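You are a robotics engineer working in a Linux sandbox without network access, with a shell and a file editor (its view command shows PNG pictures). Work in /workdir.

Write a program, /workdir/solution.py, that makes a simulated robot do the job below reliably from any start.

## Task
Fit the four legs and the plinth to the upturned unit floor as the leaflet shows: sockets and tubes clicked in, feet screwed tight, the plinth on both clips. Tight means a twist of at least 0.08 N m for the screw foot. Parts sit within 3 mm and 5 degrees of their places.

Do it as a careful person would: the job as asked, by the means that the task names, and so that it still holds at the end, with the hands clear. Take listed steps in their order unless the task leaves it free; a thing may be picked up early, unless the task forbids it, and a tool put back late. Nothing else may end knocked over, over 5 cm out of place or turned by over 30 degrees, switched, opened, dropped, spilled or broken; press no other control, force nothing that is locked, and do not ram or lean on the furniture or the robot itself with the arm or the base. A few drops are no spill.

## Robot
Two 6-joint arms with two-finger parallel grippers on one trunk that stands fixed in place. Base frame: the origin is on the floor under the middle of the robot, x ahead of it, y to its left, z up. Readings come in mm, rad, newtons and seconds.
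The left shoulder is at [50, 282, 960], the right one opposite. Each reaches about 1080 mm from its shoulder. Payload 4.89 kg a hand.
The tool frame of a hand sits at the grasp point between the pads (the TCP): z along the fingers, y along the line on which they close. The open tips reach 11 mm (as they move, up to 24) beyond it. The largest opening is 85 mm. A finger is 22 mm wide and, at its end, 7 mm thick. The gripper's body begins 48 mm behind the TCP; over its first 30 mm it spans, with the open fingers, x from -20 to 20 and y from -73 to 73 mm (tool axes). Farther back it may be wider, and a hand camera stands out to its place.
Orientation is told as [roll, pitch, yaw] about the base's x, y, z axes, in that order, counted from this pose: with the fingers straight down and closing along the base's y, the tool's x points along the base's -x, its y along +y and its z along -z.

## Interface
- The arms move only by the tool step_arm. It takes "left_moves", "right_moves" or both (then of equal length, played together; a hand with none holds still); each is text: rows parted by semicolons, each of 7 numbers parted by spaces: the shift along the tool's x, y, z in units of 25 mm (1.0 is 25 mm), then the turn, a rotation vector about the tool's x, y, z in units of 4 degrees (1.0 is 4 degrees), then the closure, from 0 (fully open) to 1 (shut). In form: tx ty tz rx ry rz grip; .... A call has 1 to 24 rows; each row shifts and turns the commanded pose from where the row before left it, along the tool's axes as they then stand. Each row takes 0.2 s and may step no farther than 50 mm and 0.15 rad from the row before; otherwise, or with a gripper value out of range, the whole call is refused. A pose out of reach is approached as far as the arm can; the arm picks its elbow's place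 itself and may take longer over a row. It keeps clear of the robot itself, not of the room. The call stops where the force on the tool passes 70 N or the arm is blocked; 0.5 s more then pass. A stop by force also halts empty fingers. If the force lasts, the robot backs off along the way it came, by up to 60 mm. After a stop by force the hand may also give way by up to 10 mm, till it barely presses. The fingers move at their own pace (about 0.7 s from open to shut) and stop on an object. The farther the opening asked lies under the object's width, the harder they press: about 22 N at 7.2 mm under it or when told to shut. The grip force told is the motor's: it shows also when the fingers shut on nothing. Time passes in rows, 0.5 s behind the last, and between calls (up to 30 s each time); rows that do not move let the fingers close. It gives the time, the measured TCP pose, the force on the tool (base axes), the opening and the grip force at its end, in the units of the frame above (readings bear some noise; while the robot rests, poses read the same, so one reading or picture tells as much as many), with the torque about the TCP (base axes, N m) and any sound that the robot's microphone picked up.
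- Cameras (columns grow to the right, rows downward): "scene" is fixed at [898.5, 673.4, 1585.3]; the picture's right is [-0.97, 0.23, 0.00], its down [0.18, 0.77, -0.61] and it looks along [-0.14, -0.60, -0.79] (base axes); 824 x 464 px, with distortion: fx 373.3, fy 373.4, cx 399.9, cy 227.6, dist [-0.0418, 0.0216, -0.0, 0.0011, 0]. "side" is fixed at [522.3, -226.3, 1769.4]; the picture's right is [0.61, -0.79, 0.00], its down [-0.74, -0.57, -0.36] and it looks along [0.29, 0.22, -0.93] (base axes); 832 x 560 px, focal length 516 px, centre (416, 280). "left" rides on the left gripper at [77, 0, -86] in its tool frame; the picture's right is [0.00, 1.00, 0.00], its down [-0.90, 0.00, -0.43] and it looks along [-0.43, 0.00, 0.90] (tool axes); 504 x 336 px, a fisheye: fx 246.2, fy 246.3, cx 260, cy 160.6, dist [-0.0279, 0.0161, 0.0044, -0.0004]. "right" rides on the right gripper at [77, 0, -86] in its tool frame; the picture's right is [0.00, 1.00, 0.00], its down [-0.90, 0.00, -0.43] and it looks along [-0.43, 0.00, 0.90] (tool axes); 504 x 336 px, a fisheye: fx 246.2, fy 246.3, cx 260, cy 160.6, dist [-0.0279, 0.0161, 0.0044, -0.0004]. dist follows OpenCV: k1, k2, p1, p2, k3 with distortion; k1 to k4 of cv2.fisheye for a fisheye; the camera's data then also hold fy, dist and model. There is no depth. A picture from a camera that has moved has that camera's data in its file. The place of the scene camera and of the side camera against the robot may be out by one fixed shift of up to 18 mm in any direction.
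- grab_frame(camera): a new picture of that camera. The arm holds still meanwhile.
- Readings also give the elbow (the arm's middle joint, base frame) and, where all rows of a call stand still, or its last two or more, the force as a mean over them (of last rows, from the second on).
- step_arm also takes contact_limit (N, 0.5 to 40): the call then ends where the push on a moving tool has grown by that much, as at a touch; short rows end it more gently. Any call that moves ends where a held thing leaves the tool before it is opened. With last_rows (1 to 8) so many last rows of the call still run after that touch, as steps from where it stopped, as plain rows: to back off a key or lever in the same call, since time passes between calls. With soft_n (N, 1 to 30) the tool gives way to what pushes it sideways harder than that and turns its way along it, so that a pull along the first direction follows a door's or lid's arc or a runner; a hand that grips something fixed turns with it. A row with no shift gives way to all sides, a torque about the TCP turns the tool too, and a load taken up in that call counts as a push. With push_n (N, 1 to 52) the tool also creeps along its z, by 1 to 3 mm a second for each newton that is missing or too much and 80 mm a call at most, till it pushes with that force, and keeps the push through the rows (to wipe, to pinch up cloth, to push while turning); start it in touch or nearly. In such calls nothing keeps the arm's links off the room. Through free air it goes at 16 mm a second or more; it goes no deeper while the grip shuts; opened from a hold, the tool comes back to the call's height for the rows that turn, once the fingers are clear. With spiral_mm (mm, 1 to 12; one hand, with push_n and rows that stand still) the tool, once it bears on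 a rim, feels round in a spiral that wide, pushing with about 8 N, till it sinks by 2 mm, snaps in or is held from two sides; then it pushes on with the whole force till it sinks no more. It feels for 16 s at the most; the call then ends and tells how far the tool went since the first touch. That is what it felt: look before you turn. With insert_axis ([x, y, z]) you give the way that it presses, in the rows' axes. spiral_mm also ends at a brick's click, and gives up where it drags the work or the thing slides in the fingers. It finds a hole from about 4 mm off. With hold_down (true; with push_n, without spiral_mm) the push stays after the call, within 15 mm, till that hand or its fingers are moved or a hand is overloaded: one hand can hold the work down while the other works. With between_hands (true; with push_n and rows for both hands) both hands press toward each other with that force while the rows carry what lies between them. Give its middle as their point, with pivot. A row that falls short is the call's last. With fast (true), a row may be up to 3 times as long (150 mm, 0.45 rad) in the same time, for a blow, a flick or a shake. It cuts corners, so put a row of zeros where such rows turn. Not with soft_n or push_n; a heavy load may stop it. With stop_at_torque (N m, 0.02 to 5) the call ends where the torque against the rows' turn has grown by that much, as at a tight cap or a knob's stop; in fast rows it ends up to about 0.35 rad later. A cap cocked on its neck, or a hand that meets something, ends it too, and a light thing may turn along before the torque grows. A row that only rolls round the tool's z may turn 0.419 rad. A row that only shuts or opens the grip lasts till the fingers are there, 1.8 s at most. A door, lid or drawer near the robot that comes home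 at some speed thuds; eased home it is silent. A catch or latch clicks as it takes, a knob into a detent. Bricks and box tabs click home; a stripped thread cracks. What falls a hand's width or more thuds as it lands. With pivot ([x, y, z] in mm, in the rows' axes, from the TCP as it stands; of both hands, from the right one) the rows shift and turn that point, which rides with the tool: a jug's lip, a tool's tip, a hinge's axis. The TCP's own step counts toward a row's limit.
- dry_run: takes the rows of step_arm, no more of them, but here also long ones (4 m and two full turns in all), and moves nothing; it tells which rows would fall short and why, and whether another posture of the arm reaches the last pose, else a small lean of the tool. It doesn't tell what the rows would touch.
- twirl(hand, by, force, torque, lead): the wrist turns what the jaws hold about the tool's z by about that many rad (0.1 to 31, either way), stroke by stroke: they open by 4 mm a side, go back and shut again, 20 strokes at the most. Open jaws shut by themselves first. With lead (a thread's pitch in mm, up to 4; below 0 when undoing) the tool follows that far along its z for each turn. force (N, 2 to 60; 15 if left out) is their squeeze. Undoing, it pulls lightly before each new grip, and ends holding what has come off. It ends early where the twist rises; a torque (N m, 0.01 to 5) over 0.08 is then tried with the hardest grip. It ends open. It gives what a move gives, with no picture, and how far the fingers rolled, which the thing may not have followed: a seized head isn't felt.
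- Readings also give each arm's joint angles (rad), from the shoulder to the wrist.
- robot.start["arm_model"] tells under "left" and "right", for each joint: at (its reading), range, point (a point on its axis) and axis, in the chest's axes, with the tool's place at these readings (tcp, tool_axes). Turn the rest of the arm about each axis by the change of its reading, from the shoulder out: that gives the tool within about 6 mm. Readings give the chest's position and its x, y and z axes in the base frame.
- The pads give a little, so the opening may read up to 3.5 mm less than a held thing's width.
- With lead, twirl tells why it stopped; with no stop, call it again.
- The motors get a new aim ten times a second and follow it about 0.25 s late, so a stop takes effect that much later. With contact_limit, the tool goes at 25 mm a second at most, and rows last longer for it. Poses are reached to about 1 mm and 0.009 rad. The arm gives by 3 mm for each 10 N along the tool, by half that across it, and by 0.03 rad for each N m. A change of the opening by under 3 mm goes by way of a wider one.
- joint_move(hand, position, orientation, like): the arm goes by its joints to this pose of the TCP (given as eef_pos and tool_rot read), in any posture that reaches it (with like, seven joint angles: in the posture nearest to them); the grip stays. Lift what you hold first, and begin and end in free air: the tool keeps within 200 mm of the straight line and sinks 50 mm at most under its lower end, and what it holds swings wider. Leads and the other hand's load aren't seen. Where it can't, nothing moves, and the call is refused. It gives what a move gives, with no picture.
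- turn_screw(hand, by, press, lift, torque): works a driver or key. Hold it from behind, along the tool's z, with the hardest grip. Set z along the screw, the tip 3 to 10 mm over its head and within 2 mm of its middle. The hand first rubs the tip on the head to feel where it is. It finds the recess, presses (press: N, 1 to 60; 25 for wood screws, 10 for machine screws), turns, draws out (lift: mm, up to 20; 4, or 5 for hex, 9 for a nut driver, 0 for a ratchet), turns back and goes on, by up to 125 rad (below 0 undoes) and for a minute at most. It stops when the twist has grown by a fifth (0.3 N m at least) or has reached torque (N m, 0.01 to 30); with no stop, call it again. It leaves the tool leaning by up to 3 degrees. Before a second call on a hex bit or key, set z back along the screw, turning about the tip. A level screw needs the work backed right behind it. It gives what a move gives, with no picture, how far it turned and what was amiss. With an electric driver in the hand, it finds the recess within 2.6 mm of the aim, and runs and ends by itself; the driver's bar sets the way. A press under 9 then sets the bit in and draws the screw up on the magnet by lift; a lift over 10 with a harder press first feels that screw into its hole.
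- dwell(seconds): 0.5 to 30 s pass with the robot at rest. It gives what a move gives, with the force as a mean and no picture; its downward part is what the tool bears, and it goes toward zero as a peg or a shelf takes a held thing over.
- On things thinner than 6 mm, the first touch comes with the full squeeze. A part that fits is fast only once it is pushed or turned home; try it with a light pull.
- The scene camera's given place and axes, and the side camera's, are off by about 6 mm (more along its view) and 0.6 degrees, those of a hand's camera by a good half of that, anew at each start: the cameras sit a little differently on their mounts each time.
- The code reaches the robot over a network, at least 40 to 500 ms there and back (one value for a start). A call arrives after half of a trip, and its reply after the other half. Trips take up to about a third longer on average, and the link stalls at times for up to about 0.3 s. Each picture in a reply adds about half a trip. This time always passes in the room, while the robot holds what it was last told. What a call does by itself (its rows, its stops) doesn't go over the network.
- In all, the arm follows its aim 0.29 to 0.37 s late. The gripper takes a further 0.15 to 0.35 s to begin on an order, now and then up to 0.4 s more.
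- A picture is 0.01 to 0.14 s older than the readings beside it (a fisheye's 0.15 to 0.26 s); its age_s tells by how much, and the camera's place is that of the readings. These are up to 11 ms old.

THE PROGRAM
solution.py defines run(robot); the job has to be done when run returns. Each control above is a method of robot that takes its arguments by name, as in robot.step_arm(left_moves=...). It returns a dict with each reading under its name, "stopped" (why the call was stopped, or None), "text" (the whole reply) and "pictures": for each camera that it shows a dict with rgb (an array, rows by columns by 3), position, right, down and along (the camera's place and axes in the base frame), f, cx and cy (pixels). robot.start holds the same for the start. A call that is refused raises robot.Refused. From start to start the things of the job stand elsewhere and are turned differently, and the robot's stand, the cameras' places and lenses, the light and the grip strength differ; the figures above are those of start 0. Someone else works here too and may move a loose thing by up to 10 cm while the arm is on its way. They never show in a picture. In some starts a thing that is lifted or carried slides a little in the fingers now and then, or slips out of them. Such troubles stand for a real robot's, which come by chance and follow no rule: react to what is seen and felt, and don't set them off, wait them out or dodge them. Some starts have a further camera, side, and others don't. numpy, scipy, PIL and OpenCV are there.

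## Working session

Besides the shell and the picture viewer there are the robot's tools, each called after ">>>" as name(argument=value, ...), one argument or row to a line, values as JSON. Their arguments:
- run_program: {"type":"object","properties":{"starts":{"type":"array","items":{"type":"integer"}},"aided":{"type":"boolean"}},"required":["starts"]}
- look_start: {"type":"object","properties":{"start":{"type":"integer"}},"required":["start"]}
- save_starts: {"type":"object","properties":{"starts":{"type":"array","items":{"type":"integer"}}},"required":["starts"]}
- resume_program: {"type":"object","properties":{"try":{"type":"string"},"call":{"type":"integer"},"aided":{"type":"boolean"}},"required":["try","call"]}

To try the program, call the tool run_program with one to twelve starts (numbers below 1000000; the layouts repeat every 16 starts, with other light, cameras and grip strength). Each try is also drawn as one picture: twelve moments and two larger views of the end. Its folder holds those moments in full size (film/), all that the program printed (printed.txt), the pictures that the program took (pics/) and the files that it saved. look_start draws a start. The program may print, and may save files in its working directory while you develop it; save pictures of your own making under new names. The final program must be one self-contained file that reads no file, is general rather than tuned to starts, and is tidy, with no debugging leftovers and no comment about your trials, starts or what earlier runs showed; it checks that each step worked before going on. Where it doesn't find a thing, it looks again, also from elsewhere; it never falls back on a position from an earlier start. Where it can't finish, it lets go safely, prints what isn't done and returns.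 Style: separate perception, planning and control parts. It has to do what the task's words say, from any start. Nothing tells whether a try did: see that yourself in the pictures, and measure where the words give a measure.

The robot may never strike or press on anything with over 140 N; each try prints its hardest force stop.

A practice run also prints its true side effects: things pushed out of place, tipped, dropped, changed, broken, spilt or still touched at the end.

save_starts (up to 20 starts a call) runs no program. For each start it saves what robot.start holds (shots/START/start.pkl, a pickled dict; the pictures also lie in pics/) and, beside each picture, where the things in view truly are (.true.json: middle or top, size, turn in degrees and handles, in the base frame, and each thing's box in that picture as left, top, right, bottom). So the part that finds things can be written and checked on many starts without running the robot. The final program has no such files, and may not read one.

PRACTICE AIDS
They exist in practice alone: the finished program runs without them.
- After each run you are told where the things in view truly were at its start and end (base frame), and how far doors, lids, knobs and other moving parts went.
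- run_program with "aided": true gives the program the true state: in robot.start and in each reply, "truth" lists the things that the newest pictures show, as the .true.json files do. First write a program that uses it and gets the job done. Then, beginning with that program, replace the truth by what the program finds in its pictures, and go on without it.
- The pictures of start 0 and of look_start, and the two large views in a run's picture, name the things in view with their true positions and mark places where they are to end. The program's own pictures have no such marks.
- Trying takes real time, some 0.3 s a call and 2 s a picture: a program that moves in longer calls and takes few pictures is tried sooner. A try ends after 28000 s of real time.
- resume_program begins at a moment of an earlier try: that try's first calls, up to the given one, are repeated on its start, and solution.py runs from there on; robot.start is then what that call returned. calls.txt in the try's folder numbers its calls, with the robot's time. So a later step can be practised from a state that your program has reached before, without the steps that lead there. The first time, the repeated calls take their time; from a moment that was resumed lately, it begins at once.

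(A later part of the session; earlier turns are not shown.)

```bash
cd /workdir; cat dev/src/40_plan.py
```

```text
# ======================================================================================
# Planning
# ======================================================================================

ROW_SHIFT, ROW_TURN, ROW_ROLL = 45.0, 0.14, 0.38        # the most that one row is asked to do
YAWS = np.arange(0, 360, 15) * DEG
LEANS = np.arange(-56, 57, 8) * DEG
PAD_POINT, PAD_HALF_WIDTH = 13.0, 11.0                  # a part is pinched this far back from the tips
ROOMS = (16.0, 8.0)                                     # opening to spare round a part, ample and scant
WIDTH = {SOCKET: 46.0, TUBE: 37.0, FOOT: 56.0, CLIP: 46.0, PLINTH: 16.0}
PINCH_LEVEL = {SOCKET: 0.0, TUBE: 88.0, FOOT: 39.0, CLIP: 0.0, PLINTH: 128.0}
TIPS_ABOVE = {SOCKET: 18.0, TUBE: 0.0, FOOT: 0.0, CLIP: 3.0, PLINTH: 0.0}
# A part that lies on its head is pinched elsewhere: (width, level).
HEAD_DOWN_PINCH = {SOCKET: (58.0, 14.0), TUBE: (37.0, 30.0), FOOT: (42.0, 13.0), CLIP: (46.0, 4.0)}


@dataclass
class Grasp:
    """A way to hold a part: the tool's pose in the part's frame, the width pinched and the room left round it."""
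    hand: Arm
    shape: Shape
    tool: np.ndarray
    width: float
    room: float
    cost: float
    source: np.ndarray = None       # where the part was taken from
    tries: int = 0                  # how often fitting it has been tried in this hold

    @property
    def opening(self):
        return self.width + self.room

    def held(self, place):
        return Thing(self.shape, place @ inverse(self.tool))

    @property
    def spheres(self):
        """The hand together with points on the part."""
        points = carry(inverse(self.tool), self.shape.rim[::3])
        return np.vstack([hand_spheres(self.opening), np.pad(points, ((0, 0), (0, 1)))])


def line(start, end, step=ROW_SHIFT, angle=ROW_TURN):
    """Poses along the straight way from start (left out) to end, one for each row."""
    vector = rotation_between(start, end)
    count = int(max(1, np.ceil(apart(start, end) / step), np.ceil(np.linalg.norm(vector) / angle)))
    shares = np.arange(1, count + 1)[:, None] / count
    axes = start[:3, :3] @ Rotation.from_rotvec(shares * vector).as_matrix()
    return list(frame(axes, start[:3, 3] + shares * (end[:3, 3] - start[:3, 3])))


def through(poses, step=ROW_SHIFT):
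    return [pose for start, end in zip(poses, poses[1:]) for pose in line(start, end, step)]


# ---- keeping clear

def gaps_to(things, table, centres, radii):
    """The smallest gap between each set of spheres and the things or the table; told up to 40 mm.

    The heights of the table and of the flat boards on it are well known, so gaps to them count threefold.
    """
    gaps = np.minimum(3 * (centres[..., 2] - radii - table), 40)
    for thing in things:
        near = length(centres - thing.middle) - radii < thing.shape.size + 40
        gap = thing.distance(centres[near]) - np.broadcast_to(radii, near.shape)[near]
        gaps[near] = np.minimum(gaps[near], gap * (3 if thing.shape.holes else 1))
    return gaps.min(-1)


def clearance(arm, poses, hand, world):
    """The gap that is left at each pose of a move, over whatever low things may lie unseen on the table."""
    return gaps_to(world.things() + arm.partner, world.table + 25, *arm.spheres(poses, hand))


def rate(arm, poses, way, hand, world, part, touched):
    """What it costs to take or leave a part with the tool at each of the poses; infinite where it can't be done.

    The tool goes off by the straight way and then upward. It may come very near the touched things.
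    The part, if one is given, has to come clear along the same way.
    """
    slack = np.minimum(arm.slack(poses), arm.slack(frame(origin=way) @ poses))
    gap, things = np.where(slack > 5, 40.0, 0.0), world.things(touched) + arm.partner
    for share, height in ((0, 0), (1, 0), (1, 50), (1, 120), (0.33, 0), (0.66, 0), (1, 25), (1, 85), (1, 160)):
        live = np.flatnonzero(gap > 2.5)
        if not len(live):
            break
        station = arm.pulled_in(frame(origin=share * way + height * Z) @ poses[live])
        spheres = arm.spheres(station, hand)
        gap[live] = np.minimum(gap[live], gaps_to(things, world.table, *spheres))
        gap[live] *= gaps_to(touched, world.table, *spheres) > 0.8
        if height and part:
            load = carry(part.pose, part.shape.rim[::4])
            gap[live] *= gaps_to(things, world.table, load + (station - poses[live])[:, None, :3, 3], 0) > 0
    _, out, _, _, splay, roll = arm.posture(poses).T
    cost = ramp(slack, 45, 5) + 2.5 * ramp(gap, 16, 2.5) + (splay / 0.9) ** 2 + 0.3 * (roll / 3) ** 4 + out / 2000
    for failed in world.failed:
        alike = length(poses[:, :3, :3] - failed[:3, :3]).max(1) < 0.45
        cost += 2.0 * alike * (length(poses[:, :3, 3] - failed[:3, 3]) < 25)
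    return np.where(gap > 2.5, cost, np.inf)


def swing(arm, start, end):
    """Rows from start to end along which the posture changes evenly."""
    first, last = arm.posture(start), arm.posture(end)
    rough = arm.pose(np.linspace(first, last, 9))
    need = max(max(apart(a, b) / ROW_SHIFT, length(rotation_between(a, b)) / ROW_TURN) for a, b in zip(rough, rough[1:]))
    return list(arm.pose(np.linspace(first, last, int(8.2 * need) + 2))[1:])


def climb(arm, pose, height):
    """Poses straight up from pose to the height, drawn in where the arm's reach ends."""
    rise = max(height - pose[2, 3], 0)
    return list(arm.pulled_in(raised(pose, np.linspace(0, rise, int(np.ceil(rise / 38)) + 1))))


def plan_travel(arm, start, end, hand, world):
    """A way from start to end: up, across at the lowest height that is clear, and down."""
    best, widest = None, 3.0
    for height in max(start[2, 3], end[2, 3]) + np.arange(0, 330, 30):
        up, down = climb(arm, start, height), climb(arm, end, height)[::-1]
        across = swing(arm, up[-1], down[0])
        dense = np.array(through([up[-1]] + across, 15))
        gap = clearance(arm, dense, hand, world).min()
        if gap > widest + 2:
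            best, widest = up[1:] + across + down[1:], gap
        if widest > 20:
            break
    if best is None:
        raise Failure("no clear way for the arm")
    return through([start] + best)


def plan_views(arms, point, world, count, height=270.0):
    """Tool poses, count for each arm, from which its camera sees the point from far-apart sides."""
    yaw, lean, aim = lattice(YAWS, np.arange(-16, 41, 8) * DEG, (0.0, 0.35)).reshape(-1, 3).T
    turned = tool_pose((0, 0, 0), yaw, lean)
    camera = turned @ CAMERA_ON_TOOL
    rays = camera[:, :3, 2] - aim[:, None] * camera[:, :3, 1]
    level = world.table + height + camera[:, 2, 3]
    eyes = point - rays * ((point[2] - level) / np.minimum(rays[:, 2], -0.1))[:, None]
    plans, taken = [], []
    for arm in arms:
        poses = arm.pulled_in(frame(turned[:, :3, :3], eyes - camera[:, :3, 3]), 12)
        seen_from = poses @ CAMERA_ON_TOOL
        sight = unit(point - seen_from[:, :3, 3])
        merit = 250 / length(point - seen_from[:, :3, 3]) * (np.sum(sight * unit(rays), 1) > 0.96) * (sight[:, 2] < -0.5)
        merit *= (arm.slack(poses) > 5) * (clearance(arm, poses, hand_spheres(FULL_OPENING), world) > 25)
        for thing in world.things():
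            if thing.distance(point[None])[0] > 1:
                merit *= thing.entry(point, seen_from[:, :3, 3] - point) > 1
        merit *= (arm.posture(poses)[:, 1] > 220) & (abs(arm.posture(poses)[:, 5]) < 2.7)
        chosen = []
        for _ in range(count):
            fresh = np.min([np.minimum(length(sight - other), 0.7) for other in taken] + [np.full(len(sight), 0.7)], 0)
            if (merit * fresh).max() > 0.06:
                chosen.append(np.argmax(merit * fresh))
                taken.append(sight[chosen[-1]])
        plans += [(arm, poses[index]) for index in sorted(chosen, key=lambda index: arm.posture(poses[index])[5])]
    return plans


# ---- taking a part and putting it on a leg

def pinch(shape, yaw, lean):
    """Tool poses in a part's frame that pinch it across its axis."""
    corner = PAD_POINT * np.cos(lean) + PAD_HALF_WIDTH * abs(np.sin(lean))
    width, level = WIDTH[shape], np.maximum(PINCH_LEVEL[shape], TIPS_ABOVE[shape] + corner)
    if np.min(np.abs(lean)) > 100 * DEG:
        width, level = HEAD_DOWN_PINCH[shape]
    return shift(0, 0, level) @ tool_pose((0, 0, 0), yaw, lean) @ shift(0, 0, PAD_POINT - finger_tip(width))


def way_off(part):
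    """The straight way by which open fingers come clear of a part."""
    if slant(part.pose) > STANDING:
        return 45 * Z
    return part.pose[:3, 2] * {TUBE: 62, PLINTH: 45}.get(part.shape, 36)


def rate_pinches(arm, part, world, room, leans=LEANS):
    """The grasps of a part for each of YAWS and leans, with what it costs to take it so."""
    yaw, lean = lattice(YAWS, leans).reshape(-1, 2).T
    width = HEAD_DOWN_PINCH[part.shape][0] if abs(leans).min() > 100 * DEG else WIDTH[part.shape]
    tools = pinch(part.shape, yaw, lean)
    poses = part.pose @ tools
    cost = rate(arm, poses, way_off(part), hand_spheres(width + room, width), world, part, [part])
    steep = np.maximum(np.arccos(np.clip(-poses[:, 2, 2], -1, 1)), abs(lean) * (abs(lean) < 60 * DEG))
    cost += (steep / 0.9) ** 2 + 0.4 * steep + 1.5 * (room < ROOMS[0]) + abs(poses[:, 2, 1])
    if part.shape is CLIP:
        shut = hand_spheres(width)
        cost += 2.0 * (abs(np.sin(yaw)) < np.cos(35 * DEG))
        cost[(part.distance(carry(poses, shut[:, :3])) - shut[:, 3]).min(1) < -0.5] = np.inf
        cost[abs(np.sin(yaw)) < np.cos(62 * DEG)] = np.inf
    return [Grasp(arm, part.shape, tool, width, room, each) for tool, each in zip(tools, cost)]


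def rate_mounts(arm, shape, tools, leg, world, opening):
    """Cost of bringing a part to its leg with each tool pose (in the part's frame), and how far short it is let go.

    A foot is let go on top of its thread, and a clip as far down the tube as the hand can follow it.
    """
    hand, heights, costs = hand_spheres(opening, WIDTH[shape]), {CLIP: (1, 20, 38), FOOT: (THREAD,)}.get(shape, (0,)), []
    for height in heights:
        part = Thing(shape, raised(world.seated(shape, leg), height))
        way = max(ENTRY[shape] + 12 - height, way_off(part)[2]) * Z
        touched = world.leg(leg) + [other for other in world.stock(shape) if world.leg_under(other) == leg]
        costs.append(rate(arm, part.pose @ tools, way, hand, world, part, touched) + height / 60)
    return np.min(costs, 0), np.take(heights, np.argmin(costs, 0))


def spin_cost(shape, spin):
    """A clip is best put on a little short of facing outward, as tightening the foot turns it on clockwise."""
    return 0.2 * ((spin - 44 * DEG) % (2 * np.pi)) * (shape is CLIP)


def plan_fitting(arms, parts, leg, world):
    """The (part, grasp) by which one of the parts goes to the leg in one carry most easily; None if none can."""
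    shape, plans = parts[0].shape, []
    tools = pinch(shape, *lattice(YAWS, LEANS).reshape(-1, 2).T)
    for arm in arms:
        mount = rate_mounts(arm, shape, tools, leg, world, WIDTH[shape] + ROOMS[0])[0].reshape(len(YAWS), len(LEANS))
        mount = np.min([np.roll(mount, -steps, 0) + spin_cost(shape, spin) for steps, spin in enumerate(YAWS)], 0)
        for part, room in itertools.product(parts, ROOMS) if np.isfinite(mount).any() else ():
            for grasp, extra in zip(rate_pinches(arm, part, world, room), mount.ravel()):
                grasp.cost += extra
                plans.append((part, grasp))
    return min((plan for plan in plans if np.isfinite(plan[1].cost)), key=lambda plan: plan[1].cost, default=None)


def plan_mount(grasp, leg, world):
    """The pose, in the panel's frame, in which the held part is let go on the leg."""
    arm, seat = grasp.hand, world.seat(grasp.shape, leg)
    angles = np.arange(0, 360, 7.5) * DEG
    spins = turn(Z, angles)
    costs, heights = rate_mounts(arm, grasp.shape, spins @ grasp.tool, leg, world, grasp.opening)
    costs += spin_cost(grasp.shape, angles)
    costs += 0.1 * abs(arm.posture(world.panel.pose @ seat @ spins @ grasp.tool) - arm.posture(arm.place))[:, 5]
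    if not np.isfinite(costs).any():
        raise Failure(f"the {grasp.shape.name} cannot reach its place as it is held")
    return raised(seat, heights[costs.argmin()]) @ spins[costs.argmin()]


@dataclass
class Strokes:
    """How a hand turns a foot: leaning by lean, clockwise from the yaw first to the yaw last."""
    hand: Arm
    seat: np.ndarray
    lean: float
    first: float
    last: float

    def at(self, yaw, level=0.0):
        return raised(self.seat, level) @ pinch(FOOT, yaw, self.lean)

    def arc(self, start, end, levels=(0.0, 0.0), step=ROW_ROLL):
        count = int(abs(end - start) / min(step, ROW_TURN if self.lean else ROW_ROLL)) + 2
        return list(self.at(np.linspace(start, end, count), np.linspace(*levels, count)))

    @property
    def yaw(self):
        middle = (self.first + self.last) / 2
        return middle + wrap(heading(inverse(self.seat) @ self.hand.place @ TOOL_DOWN) - middle)


def plan_strokes(arms, leg, world):
    """The way to turn a leg's foot in the longest strokes."""
    seat = world.seated(FOOT, leg)
    foot, hand, plans = Thing(FOOT, raised(seat, THREAD)), hand_spheres(WIDTH[FOOT] + ROOMS[0]), []
    for arm, lean in itertools.product(arms, np.array([0, 6, 12, 18, 26, 34]) * DEG):
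        yaws = arm.posture(seat @ TOOL_DOWN)[0] - heading(seat) + np.arange(18, -19, -1) * 7.5 * DEG
        clear = np.isfinite(rate(arm, foot.pose @ pinch(FOOT, yaws, lean), 32 * Z, hand, world, foot, world.leg(leg)))
        runs, count = ndimage.label(clear)
        stroke = yaws[runs == 1 + np.bincount(runs)[1:].argmax()] if count else yaws[:1]
        if stroke[0] - stroke[-1] > 85 * DEG:
            ease = (stroke[0] - stroke[-1]) * (3 if lean == 0 else 1 - lean) + 0.3 * (apart(arm.place, seat) < 150)
            plans.append((ease + arm.slack(seat @ TOOL_DOWN) / 1000, Strokes(arm, seat, lean, stroke[0], stroke[-1])))
    if not plans:
        raise Failure("no arm reaches a foot to turn it")
    return max(plans, key=lambda plan: plan[0])[1]


# ---- putting a part down for a while

def free_spots(world, part, keep_clear):
    """The best few places on the table to put a part, and what each costs; keep_clear are spheres to stay off."""
    points = bench_grid(world.table + 10, 20, BENCH).reshape(-1, 3)
    points = points[inside(world.work_area, points) > -10]
    room = np.min([thing.distance(points) for thing in world.things([part])], 0)
    cost = 2 * ramp(room, 130, 45) + ramp(points[:, 0], 700, 950) + abs(points[:, 1] - world.panel.pose[1, 3]) / 500
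    cost += length(points - part.middle) / 1500 + np.where(room > (75 if slant(part.pose) > STANDING else 45), 0, np.inf)
    for x, y, _, radius in keep_clear:
        cost[length(points[:, :2] - (x, y)) < radius + 45] = np.inf
    spots = []
    while len(spots) < 8 and np.isfinite(cost).any():
        spots.append((points[cost.argmin()], cost.min()))
        cost[length(points - spots[-1][0]) < 70] = np.inf
    return spots


def plan_set_down(grasp, part, world, keep_clear=()):
    """Where to leave a held part, upright if it can be and else on its side: (cost, its pose)."""
    turned = tool_pose((0, 0, 0), *lattice(YAWS, np.arange(-56, 57, 4) * DEG).reshape(-1, 2).T)
    poses = turned @ inverse(grasp.tool)
    tilts = slant(poses)
    sides = [tilt * DEG for tilt, _ in RESTS[part.shape] if 60 < tilt < 120]
    topples = (5 if part.shape is TUBE else 30) * DEG
    rest = 0 if tilts.min() < topples else min(sides[0], 60 * DEG) if part.shape is CLIP else sides[0]
    fitting = abs(tilts - rest) < abs(tilts - rest).min() + 1 * DEG
    poses, turned = poses[fitting], turned[fitting]
    rims = carry(poses, part.shape.rim)
    poses[:, :3, 3] -= np.column_stack([rims.mean(1)[:, :2], rims[..., 2].min(1)])
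    facing = 0.5 * (1 + poses[:, 0, 2]) if rest else abs(poses[:, 1, 1]) * (part.shape is CLIP)
    hand, best = hand_spheres(grasp.opening, grasp.width), (np.inf, None)
    for spot, extra in free_spots(world, part, keep_clear):
        placed = shift(*spot[:2], world.table + 0.5) @ poses
        cost = rate(grasp.hand, placed @ grasp.tool, 60 * Z, hand, world, Thing(part.shape, placed[0]), [part])
        cost += extra + facing + 2 * rest + abs(tilts - rest).min() * 4
        if cost.min() < best[0]:
            best = cost.min(), placed[cost.argmin()]
    return best


def all_grasps(arms, part, world):
    """The cheapest feasible grasp of a part for each arm and lean, the cheapest first."""
    families = [LEANS]
    if slant(part.pose) > STANDING:
        families += [np.array([-90, -75, 75, 90]) * DEG, np.array([-150, -135, -120, 120, 135, 150]) * DEG]
    grasps = []
    for arm, leans in itertools.product(arms, families):
        options = [rate_pinches(arm, part, world, room, leans) for room in ROOMS]
        for index in range(len(leans)):
            grasps.append(min((grasp for each in options for grasp in each[index::len(leans)]), key=lambda g: g.cost))
    return sorted((grasp for grasp in grasps if np.isfinite(grasp.cost)), key=lambda grasp: grasp.cost)


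def plan_relay(arms, part, world, keep_clear=()):
    """The (part, grasp, pose) that takes a part to a better place or a better way up; None if there is none."""
    def steepness(grasp):
        return max(np.arccos(-grasp.tool[2, 2]) - LEANS.max() - 0.01, 0)

    plans = []
    for grasp in sorted(all_grasps(arms, part, world), key=lambda grasp: grasp.cost + 3 * (steepness(grasp) > 0))[:10]:
        cost, pose = plan_set_down(grasp, part, world, keep_clear)
        if pose is not None:
            plans.append((grasp.cost + cost, (part, grasp, pose)))
        if len(plans) == 4:
            break
    return min(plans, key=lambda plan: plan[0])[1] if plans else None


def plan_way_clear(arms, parts, world):
    """A relay of one of the parts or, where none can be taken, of a part that is in the way; None if neither."""
    for part in parts:
        if plan := plan_relay(arms, part, world):
            return plan
    options = []
    for part in parts:
        alone = copy.copy(world)
        alone.loose = [part] + world.stock(PLINTH)
        for grasp in all_grasps(arms, part, alone):
            poses = raised(part.pose @ grasp.tool, np.array([0, 40, 80]))
            centres, radii = grasp.hand.spheres(poses, hand_spheres(grasp.opening))
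            blockers = [other for other in world.loose
                        if other not in alone.loose and (other.distance(centres) - radii).min() < 8]
            low = centres[0, :, 2] - radii < world.table + 135
            options.append((len(blockers) + grasp.cost, blockers, np.column_stack([centres[0], radii])[low]))
    for _, blockers, corridor in sorted(options, key=lambda option: option[0])[:3]:
        for blocker in blockers:
            if plan := plan_relay(arms, blocker, world, corridor):
                return plan
    return None


# ---- the plinth

PLINTH_READY = shift(0, 10, 31) @ PLINTH_SEAT       # clear of the tongues, the pockets just above them
PLINTH_RUN_IN = 300.0                               # it comes in lengthways, in front of the legs


def plinth_pinches(steepest=52):
    """Tool poses in the plinth's frame that pinch its top edge, and what each costs."""
    leans = np.arange(-steepest, steepest + 1, 4) * DEG
    offset, yaw, lean = lattice((-20, -10, 0, 10, 20), (0, np.pi), leans).reshape(-1, 3).T
    return shift(offset, 0, 0) @ pinch(PLINTH, yaw, lean), abs(offset) / 25 + (lean / 0.9) ** 2 + 0.4 * abs(lean)


def plan_plinth(arms, plinth, world):
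    """The grasp that takes the plinth from where it stands onto the clips; None if there is none."""
    (tools, effort), plans = plinth_pinches(), []
    hand, seat = hand_spheres(WIDTH[PLINTH] + ROOMS[0], WIDTH[PLINTH]), world.panel.pose @ PLINTH_SEAT
    way = (world.panel.pose @ PLINTH_READY - seat)[:3, 3]
    for arm in arms:
        cost = effort + rate(arm, plinth.pose @ tools, way_off(plinth), hand, world, plinth, [plinth])
        cost += rate(arm, seat @ tools, way, hand, world, None, [plinth])
        plans.append(Grasp(arm, PLINTH, tools[cost.argmin()], WIDTH[PLINTH], ROOMS[0], cost.min()))
    return min((plan for plan in plans if np.isfinite(plan.cost)), key=lambda plan: plan.cost, default=None)


def plan_run_in(grasp, world):
    """Tool poses along which the held plinth comes in front of the legs, from whichever side is clearer."""
    ways, share = [], np.linspace(1, 0, 16)
    for side in (-1, 1):
        aside = shift(side * PLINTH_RUN_IN * share, 6 * ramp(share, 0, 0.2), 10 * ramp(share, 0, 0.5))
        poses = world.panel.pose @ aside @ PLINTH_READY @ grasp.tool
        slack = grasp.hand.slack(poses)
        ways.append((min(clearance(grasp.hand, poses, grasp.spheres, world).min(), slack.min()) + slack[0] / 1000, poses))
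    room, poses = max(ways, key=lambda way: way[0])
    if room < 1:
        raise Failure("no clear way for the plinth to the legs")
    return list(poses)


# ---- bringing the panel within reach

MOST_SHIFT, MOST_TURN = 38.0, 22 * DEG      # the panel stays this near to where it was laid
DRAG_RADIUS = 110.0                         # the mean lever of the friction under the panel


def dragged(pose, leg, steps):
    """The panel's poses, for each of the directions, as it is dragged step by step by one socket."""
    poses = []
    for step in steps:
        lever = carry(pose, np.array([[*PANEL.holes[leg], 0]]))[..., 0, :] - pose[..., :3, 3]
        across = np.cross(Z, lever)
        spin = np.sum(across * step, -1) / (DRAG_RADIUS ** 2 + length(lever) ** 2)
        pose = frame(origin=pose[..., :3, 3] + step - spin[..., None] * across) @ turn(Z, spin) @ frame(pose[..., :3, :3])
        poses.append(pose)
    return np.array(poses)


def plan_drag(arms, world):
    """A (leg, grasp, offset) that brings the plinth's seat nearer to the arm that fetches it; None if none helps."""
    plinth, panel = world.stock(PLINTH)[0], world.panel.pose
    plan = plan_plinth(arms, plinth, world.finished(panel))
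    tools = plinth_pinches(36)[0]
    arm = max(arms, key=lambda arm: arm.slack(plinth.pose @ tools).max())
    tools = tools[arm.slack(plinth.pose @ tools) > 5][::3]
    if (plan and plan.cost < 3) or not len(tools):
        return None

    def worth(poses):
        return np.minimum(arm.slack((poses @ PLINTH_READY)[..., None, :, :] @ tools).max(-1), 30)

    directions = np.stack([np.cos(YAWS), np.sin(YAWS), 0 * YAWS], -1)
    rim, drags = PANEL.rim[PANEL.rim[:, 2] == -18][::2] + 9 * Z, []
    for leg in range(4):
        poses = dragged(panel, leg, [6 * directions] * 12)
        change = inverse(world.first_place) @ poses
        gaps = [thing.distance(carry(poses, rim)).min(-1) - min(thing.distance(carry(panel, rim)).min() - 1, 12)
                for thing in world.things([world.panel, *world.fitted.values()])]
        allowed = (np.min(gaps, 0) > 0) & (length(change[..., :3, 3]) < MOST_SHIFT) & (abs(heading(change)) < MOST_TURN)
        gain = (worth(poses) - worth(panel) - 0.3 * np.arange(12)[:, None]) * np.logical_and.accumulate(allowed)
        step, way = np.unravel_index(gain.argmax(), gain.shape)
        drags.append((gain.max(), leg, 6 * (step + 1) * directions[way]))
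    for gain, leg, offset in sorted(drags, key=lambda drag: -drag[0]):
        socket = world.fitted[SOCKET, leg]
        for grasp in all_grasps(arms, socket, world) if gain > 8 else ():
            end = frame(origin=offset) @ socket.pose @ grasp.tool
            if np.isfinite(rate(grasp.hand, end[None], 36 * Z, hand_spheres(grasp.opening), world, None, [socket])[0]):
                return leg, grasp, offset
    return None
```

```bash
cd /workdir; sed -n 1,340p dev/src/30_see.py
```

```text
# ======================================================================================
# Perception
# ======================================================================================

BENCH = ((120, 1220), (-700, 700))       # the x and y range within the arms' reach


class Camera:
    """What is learnt about a hand camera: how it really sits on its mount and what white looks like."""

    def __init__(self):
        self.correction = np.eye(4)
        self.white = np.full(3, 200.0)


class View:
    """One picture from a hand camera."""
    WIDEST = 62 * DEG

    def __init__(self, picture, camera, opening, screens=()):
        self.camera, self.rgb = camera, np.asarray(picture["rgb"])
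        axes = np.column_stack([picture[name] for name in ("right", "down", "along")])
        self.nominal = frame(Rotation.from_matrix(axes).as_matrix(), picture["position"])
        self.focal = np.array([picture["f"], picture.get("fy", picture["f"])])
        self.centre = np.array([picture["cx"], picture["cy"]])
        self.lens = np.append(np.asarray(picture["dist"])[::-1], 1.0)
        self.free = self._clear_of_hand(opening)
        for screen in screens:
            self._hide(carry(inverse(self.pose) @ screen.pose, screen.shape.rim), self.free)
        self.tones = {}

    @property
    def pose(self):
        return self.nominal @ self.camera.correction

    @property
    def eye(self):
        return self.pose[:3, 3]

    def _pixels(self, local):
        across = np.hypot(local[..., 0], local[..., 1]) + 1e-9
        angle = np.minimum(np.arctan2(across, local[..., 2]), 1.4)
        return self.centre + self.focal * local[..., :2] * (angle * np.polyval(self.lens, angle ** 2) / across)[..., None]

    def project(self, points):
        pose = self.pose
        return self._pixels((points - pose[:3, 3]) @ pose[:3, :3])

    def rays(self, pixels):
        flat = (pixels - self.centre) / self.focal
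        bent = angle = length(flat)[..., None]
        for _ in range(6):
            angle = bent / np.polyval(self.lens, angle ** 2)
        return np.concatenate([unit(flat) * np.sin(angle), np.cos(angle)], -1) @ self.pose[:3, :3].T

    def on_level(self, pixels, level):
        rays = self.rays(pixels)
        return self.eye + rays * ((level - self.eye[2]) / np.minimum(rays[..., 2:], -1e-3))

    def _clear_of_hand(self, opening):
        free = np.zeros(self.rgb.shape[:2], np.uint8)
        cv2.circle(free, tuple(self.centre.astype(int)), int(self.focal[0] * self.WIDEST), 1, -1)
        free[:2], free[-2:], free[:, :2], free[:, -2:] = 0, 0, 0, 0
        half, tip = opening / 2, finger_tip(opening)
        blocks = [Box((-21, -46, -85), (21, 46, -54))]
        for side in (-1, 1):
            for depth, inner, outer, back, front in ((13, half - 2, half + 9, tip - 40, tip + 2),
                                                     (15, half - 2, half + 17, tip - 52, tip - 34),
                                                     (15, half + 5, half + 32, -62, tip - 46),
                                                     (20, 0.6 * half, half + 10, -62, tip - 52),
                                                     (20, 0.4 * half, 76, -85, -58),
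                                                     (20, half - 4, half + 24, -62, tip - 44)):
                blocks.append(Box((-depth, side * inner, back), (depth, side * outer, front)))
        for block in blocks:
            self._hide(carry(inverse(CAMERA_ON_TOOL), box_edges(block, 4)[0]), free)
        return free

    def _hide(self, local, free):
        pixels = self._pixels(local[local[:, 2] > 0])
        if len(pixels):
            cv2.fillConvexPoly(free, cv2.convexHull(np.round(pixels).astype(np.int32)), 0)

    def tone(self, name):
        """A map that is high where the picture has the named colour, and NaN where the hand is."""
        if name not in self.tones:
            colours = cv2.GaussianBlur(self.rgb.astype(np.float32), (0, 0), 0.6) / self.camera.white
            self.tones[name] = np.where(self.free, TONES[name](*np.moveaxis(colours, -1, 0)), np.nan).astype(np.float32)
        return self.tones[name]

    def read(self, name, pixels):
        flat = pixels.reshape(-1, 2).astype(np.float32)
        grid = np.pad(flat, ((0, 512 - len(flat) % 512), (0, 0))).reshape(-1, 512, 2)
        values = cv2.remap(self.tone(name), grid, None, cv2.INTER_LINEAR, borderValue=np.nan)
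        return values.ravel()[:len(flat)].reshape(pixels.shape[:-1])

    def sample(self, name, points, screens=()):
        """The tone at points; NaN where they are out of sight or behind one of the screens."""
        values = self.read(name, self.project(points))
        for screen in screens:
            seen = np.isfinite(values)
            values[seen] = np.where(screen.entry(self.eye, points[seen] - self.eye) < 0.99, np.nan, values[seen])
        return values


TONES = {
    "r": lambda r, g, b: r,
    "g": lambda r, g, b: g,
    "b": lambda r, g, b: b,
    "white": lambda r, g, b: ((g + b) / 2) ** 1.5,
    "dark edge": lambda r, g, b: -r ** 1.5,
    "deep": lambda r, g, b: ramp(r + g + b, 1.0, 0.2),
    "deep edge": lambda r, g, b: -np.minimum(r + g + b, 1.3) / 2,
    "black": lambda r, g, b: ramp(r, 0.46, 0.32),
    "dark": lambda r, g, b: np.maximum(ramp(r, 0.30, 0.20), ramp(r, 0.72, 0.62) * ramp(abs(r - b), 0.13, 0.07)),
    "orange": lambda r, g, b: ramp((r - g) / (r + g + 0.1), 0.15, 0.26),
    "green": lambda r, g, b: ramp((g - np.maximum(r, b)) / (g + 0.1), 0.0, 0.12),
    "orange edge": lambda r, g, b: r - 1.35 * g,
    "green edge": lambda r, g, b: 2 * (g - r),
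    "yellow": lambda r, g, b: 1.0 * ((g > 2.6 * b) & (g > 0.66 * r) & (g > 0.3)),
    "wood": lambda r, g, b: ramp((r - b) / (r + b + 0.1), 0.08, 0.16),
}


# ---- fitting a known shape to the edges in pictures

def outline(thing, eye, step):
    """Points on a thing's outline as seen from eye, and the outward direction at each."""
    shape, local = thing.shape, carry(inverse(thing.pose), eye[None])[0]
    lines = [edge for solid in shape.solids for edge in solid.edges(local, step)]
    points, tangents = (np.vstack(column) for column in zip(*lines))
    normals = unit(np.cross(points - local, tangents))
    ahead, behind = (np.isfinite(shape.entry(local, points + side * normals - local)) for side in (0.2, -0.2))
    points, normals = points[ahead != behind], np.where(ahead[:, None], -normals, normals)[ahead != behind]
    if shape.holes:
        points, normals = points[points[:, 2] == 0], normals[points[:, 2] == 0]
    for hole in shape.holes:
        ring, tangents = circle(HOLE_RADIUS, 0, step / 4)
        near = ring @ (local - (*hole, 0)) > 0
        points = np.vstack([points, ring[near] + (*hole, 0)])
        normals = np.vstack([normals, unit(np.cross(tangents, ring + (*hole, 0) - local))[near]])
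    return carry(thing.pose, points), normals @ thing.pose[:3, :3].T


@dataclass
class Edges:
    """Outline points, and how far outward of each (in pixels; NaN if nowhere) the picture has the edge."""
    points: np.ndarray
    normals: np.ndarray
    scale: np.ndarray
    offset: np.ndarray


def find_edges(view, thing, others, span, tone):
    """Searches span mm to either side of the thing's outline for a fall in tone."""
    eye = view.eye
    distance = length(thing.middle - eye)
    points, normals = outline(thing, eye, round(max(1, distance / 100, thing.shape.size / 22)))
    outside = points + 2.5 * normals - eye
    clear = np.ones(len(points), bool)
    for other in others:
        bearing = length(unit(other.middle - eye) - unit(thing.middle - eye))
        if bearing < 1.3 * (thing.shape.size / distance + other.shape.size / length(other.middle - eye)):
            blends = other.shape.tone == thing.shape.tone != "white"
            clear &= other.entry(eye, outside) >= (np.inf if blends else 0.995)
    points, normals = points[clear], normals[clear]
    pixels = view.project(points)
    across = view.project(points + normals) - pixels
    along = unit(view.project(points + np.cross(normals, unit(points - eye))) - pixels)
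    across -= along * np.sum(across * along, -1, keepdims=True)
    scale = length(across)
    widest = max(2.0, span * view.focal[0] / distance)
    steps = np.arange(-np.ceil(widest) - 1, np.ceil(widest) + 1.1, 0.5)
    profile = view.read(tone, pixels[:, None] + steps[:, None] * unit(across)[:, None])
    fall, steps = profile[:, :-2] - profile[:, 2:], steps[1:-1]
    seen = np.isfinite(fall[:, abs(steps) <= 2]).all(1)
    fall = np.nan_to_num(fall[seen])
    peaks = (fall[:, 1:-1] >= fall[:, :-2]) & (fall[:, 1:-1] > fall[:, 2:]) & (fall[:, 1:-1] > 0.03)
    merit = peaks * np.sqrt(abs(fall[:, 1:-1])) * np.exp(-(steps[1:-1] / widest) ** 2)
    best, rows = merit.argmax(1) + 1, np.arange(len(fall))
    before, at, after = fall[rows, best - 1], fall[rows, best], fall[rows, best + 1]
    offset = steps[best] + 0.25 * (after - before) / np.maximum(2 * at - before - after, 1e-6)
    return Edges(points[seen], normals[seen], scale[seen], np.where(peaks.any(1), offset, np.nan))


def motion_slopes(edges, pivot):
    """Pixels that each edge moves per mm and per rad of a motion in the pivot frame's axes."""
    normals = edges.normals @ pivot[:3, :3]
    arms = (edges.points - pivot[:3, 3]) @ pivot[:3, :3]
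    return edges.scale[:, None] * np.hstack([normals, np.cross(arms, normals)])


def motion(twist):
    return frame(Rotation.from_rotvec(twist[3:]).as_matrix(), twist[:3])


def solve_edges(slopes, offsets, spread, so_far):
    """Robust least squares for a step, held near the first guess by the spread of each unknown."""
    found = np.isfinite(offsets)
    slopes, offsets = slopes[found] * spread, offsets[found]
    step, prior = np.zeros(len(spread)), so_far / np.maximum(spread, 1e-9)
    for _ in range(6 if len(offsets) else 0):
        errors = offsets - slopes @ step
        weights = 1 / (1 + (errors / max(0.3, 1.5 * np.median(abs(errors)))) ** 2) ** 2
        step = np.linalg.solve(slopes.T * weights @ slopes + np.eye(len(spread)), slopes.T * weights @ offsets - prior)
    return step * spread


def edge_tone(shape, span):
    """A wide search goes by the thing's colour, a narrow one by a map that keeps edges in their place."""
    return shape.tone + " edge" if span < 5 and shape.tone != "white" else shape.tone


def fit(things, views, others, spread, spans=(10, 6, 3, 2), pivot=None):
    """Moves things as one body onto their edges in the views; spread says how freely in the pivot frame.

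    Returns the motion and the share of the outline in view that then lies on an edge.
    """
    pivot, spread = shift(*things[0].middle) if pivot is None else pivot, np.array(spread, float)
    twist, moved, agreement = np.zeros(6), np.eye(4), 0.0
    for span in spans:
        placed = [Thing(shape, moved @ thing.pose) for thing in things for shape in (thing.shape, *thing.shape.marks)]
        edges = [find_edges(view, thing, others + [t for t in placed if t is not thing], span,
                            edge_tone(thing.shape, span)) for view in views for thing in placed]
        slopes = np.vstack([motion_slopes(each, pivot) for each in edges])
        offsets = np.concatenate([each.offset for each in edges])
        step = solve_edges(slopes, offsets, spread, twist)
        twist += step
        moved = pivot @ motion(twist) @ inverse(pivot)
        allowed = np.concatenate([np.maximum(1.0, each.scale) for each in edges])
        agreement = np.sum(abs(offsets - slopes @ step) < allowed) / max(len(offsets), 25)
    return moved, agreement


# ---- the panel and the cameras' own errors

def yellow_patches(view):
    """Convex outlines of the yellow patches that lie wholly in view."""
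    inner = cv2.erode(view.free, np.ones((3, 3)))
    yellow = cv2.dilate(np.uint8(view.tone("yellow") > 0), np.ones((3, 3)))
    contours, _ = cv2.findContours(yellow, cv2.RETR_EXTERNAL, cv2.CHAIN_APPROX_NONE)
    return [cv2.convexHull(c)[:, 0].astype(float) for c in contours
            if cv2.contourArea(c) > 120 and inner[c[:, 0, 1], c[:, 0, 0]].all()]


def nearest_point(eyes, rays):
    across = np.eye(3) - rays[:, :, None] * rays[:, None]
    return np.linalg.lstsq(across.sum(0), np.einsum("nij,nj->i", across, eyes), rcond=None)[0]


def find_panel(views):
    """The panel, roughly, from its yellow label; None if no two views agree on one."""
    patches = [(view, hull) for view in views for hull in yellow_patches(view)]
    eyes = np.array([view.eye for view, _ in patches])
    rays = np.array([view.rays(np.array(cv2.minAreaRect(hull.astype(np.float32))[0])) for view, hull in patches])
    best, most = None, 1
    for pair in map(list, itertools.combinations(range(len(patches)), 2)):
        if rays[pair[0]] @ rays[pair[1]] > np.cos(12 * DEG):
            continue
        point = nearest_point(eyes[pair], rays[pair])
        boxes = {}
        for index in np.flatnonzero(length(np.cross(point - eyes, rays)) < 14):
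            view, hull = patches[index]
            box = cv2.minAreaRect(view.on_level(hull, point[2])[:, :2].astype(np.float32))
            if 0.6 < box[1][0] * box[1][1] / LABEL_AREA < 1.3 and 2 < max(box[1]) / min(box[1]) < 4:
                boxes[index] = (box[2] + 90 * (box[1][1] > box[1][0])) * DEG
        if len(boxes) > most:
            best, most = boxes, len(boxes)
    if best is None:
        return None
    label = nearest_point(eyes[list(best)], rays[list(best)])
    yaw = np.angle(np.exp(2j * np.array(list(best.values()))).sum()) / 2
    poses = frame(origin=label) @ turn(Z, [yaw, yaw + np.pi]) @ shift(0, -LABEL_MIDDLE, 0)
    fits = [fit([Thing(PANEL, pose)], views, [], (30, 30, 30, 0, 0, 0.2), (20, 14, 10, 6, 4)) for pose in poses]
    side = int(fits[1][1] > fits[0][1])
    return Thing(PANEL, fits[side][0] @ poses[side])


def balance_white(views, panel):
    face = carry(panel.pose, lattice(np.linspace(-60, 60, 5), np.linspace(-100, 20, 5), [0]).reshape(-1, 3))
    for camera in {view.camera for view in views}:
        own = [view for view in views if view.camera is camera]
        camera.white = camera.white * [np.nanmedian([view.sample(channel, face) for view in own]) for channel in "rgb"]
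        for view in own:
            view.tones.clear()


def calibrate(views, panel):
    """Fits the panel's place and both cameras' mounts to the panel's edges; returns the share that agrees."""
    cameras = list({view.camera: None for view in views})
    spread = np.concatenate([[30, 30, 30, 0, 0, 0.2]] + [[3, 3, 6, 0.006, 0.006, 0.006]] * len(cameras))
    twist, first = np.zeros(len(spread)), panel.pose
    for camera in cameras:
        camera.correction = np.eye(4)
    for span in (12, 10, 6, 4, 3, 3, 3):
        slopes, offsets = [], []
        for view in views:
            edges = find_edges(view, panel, [], span, "white")
            block = np.zeros((len(edges.offset), 1 + len(cameras), 6))
            block[:, 0] = motion_slopes(edges, panel.pose)
            block[:, 1 + cameras.index(view.camera)] = -motion_slopes(edges, view.pose)
            slopes.append(block.reshape(-1, len(spread)))
            offsets.append(edges.offset)
        slopes, offsets = np.vstack(slopes), np.concatenate(offsets)
        twist += solve_edges(slopes, offsets, spread, twist)
        panel.pose = first @ motion(twist[:6])
        for camera, error in zip(cameras, twist[6:].reshape(-1, 6)):
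            camera.correction = motion(error)
    return np.mean(abs(offsets) < 0.8)


# ---- things that stand or lie around

def consensus(views, tone, points, screens=()):
    """Mean tone at each point over the views that see it, played down where they are few."""
    total, count = np.zeros(points.shape[:-1]), np.zeros(points.shape[:-1])
    for view in views:
        values = view.sample(tone, points, screens)
        total += np.nan_to_num(values)
        count += np.isfinite(values)
    return total / np.maximum(count, 3)


def best_views(views, thing, count):
    """The views that show the thing whole and largest."""
    rim = carry(thing.pose, thing.shape.rim[::7])
    merit = np.array([np.isfinite(view.sample("r", rim)).mean() ** 3 / length(view.eye - thing.middle)
                      for view in views])
    return [views[index] for index in np.argsort(-merit)[:count] if merit[index] > 0.1 * merit.max()]


def bench_grid(level, step, window):
    (x0, x1), (y0, y1) = window
    return lattice(np.arange(x0, x1, step), np.arange(y0, y1, step), np.atleast_1d(level))


def find_table(views, level):
    """The wooden top round the work, as the lines (a, b, c) of its convex outline."""
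    points = bench_grid(level, 10, BENCH)[:, :, 0]
```

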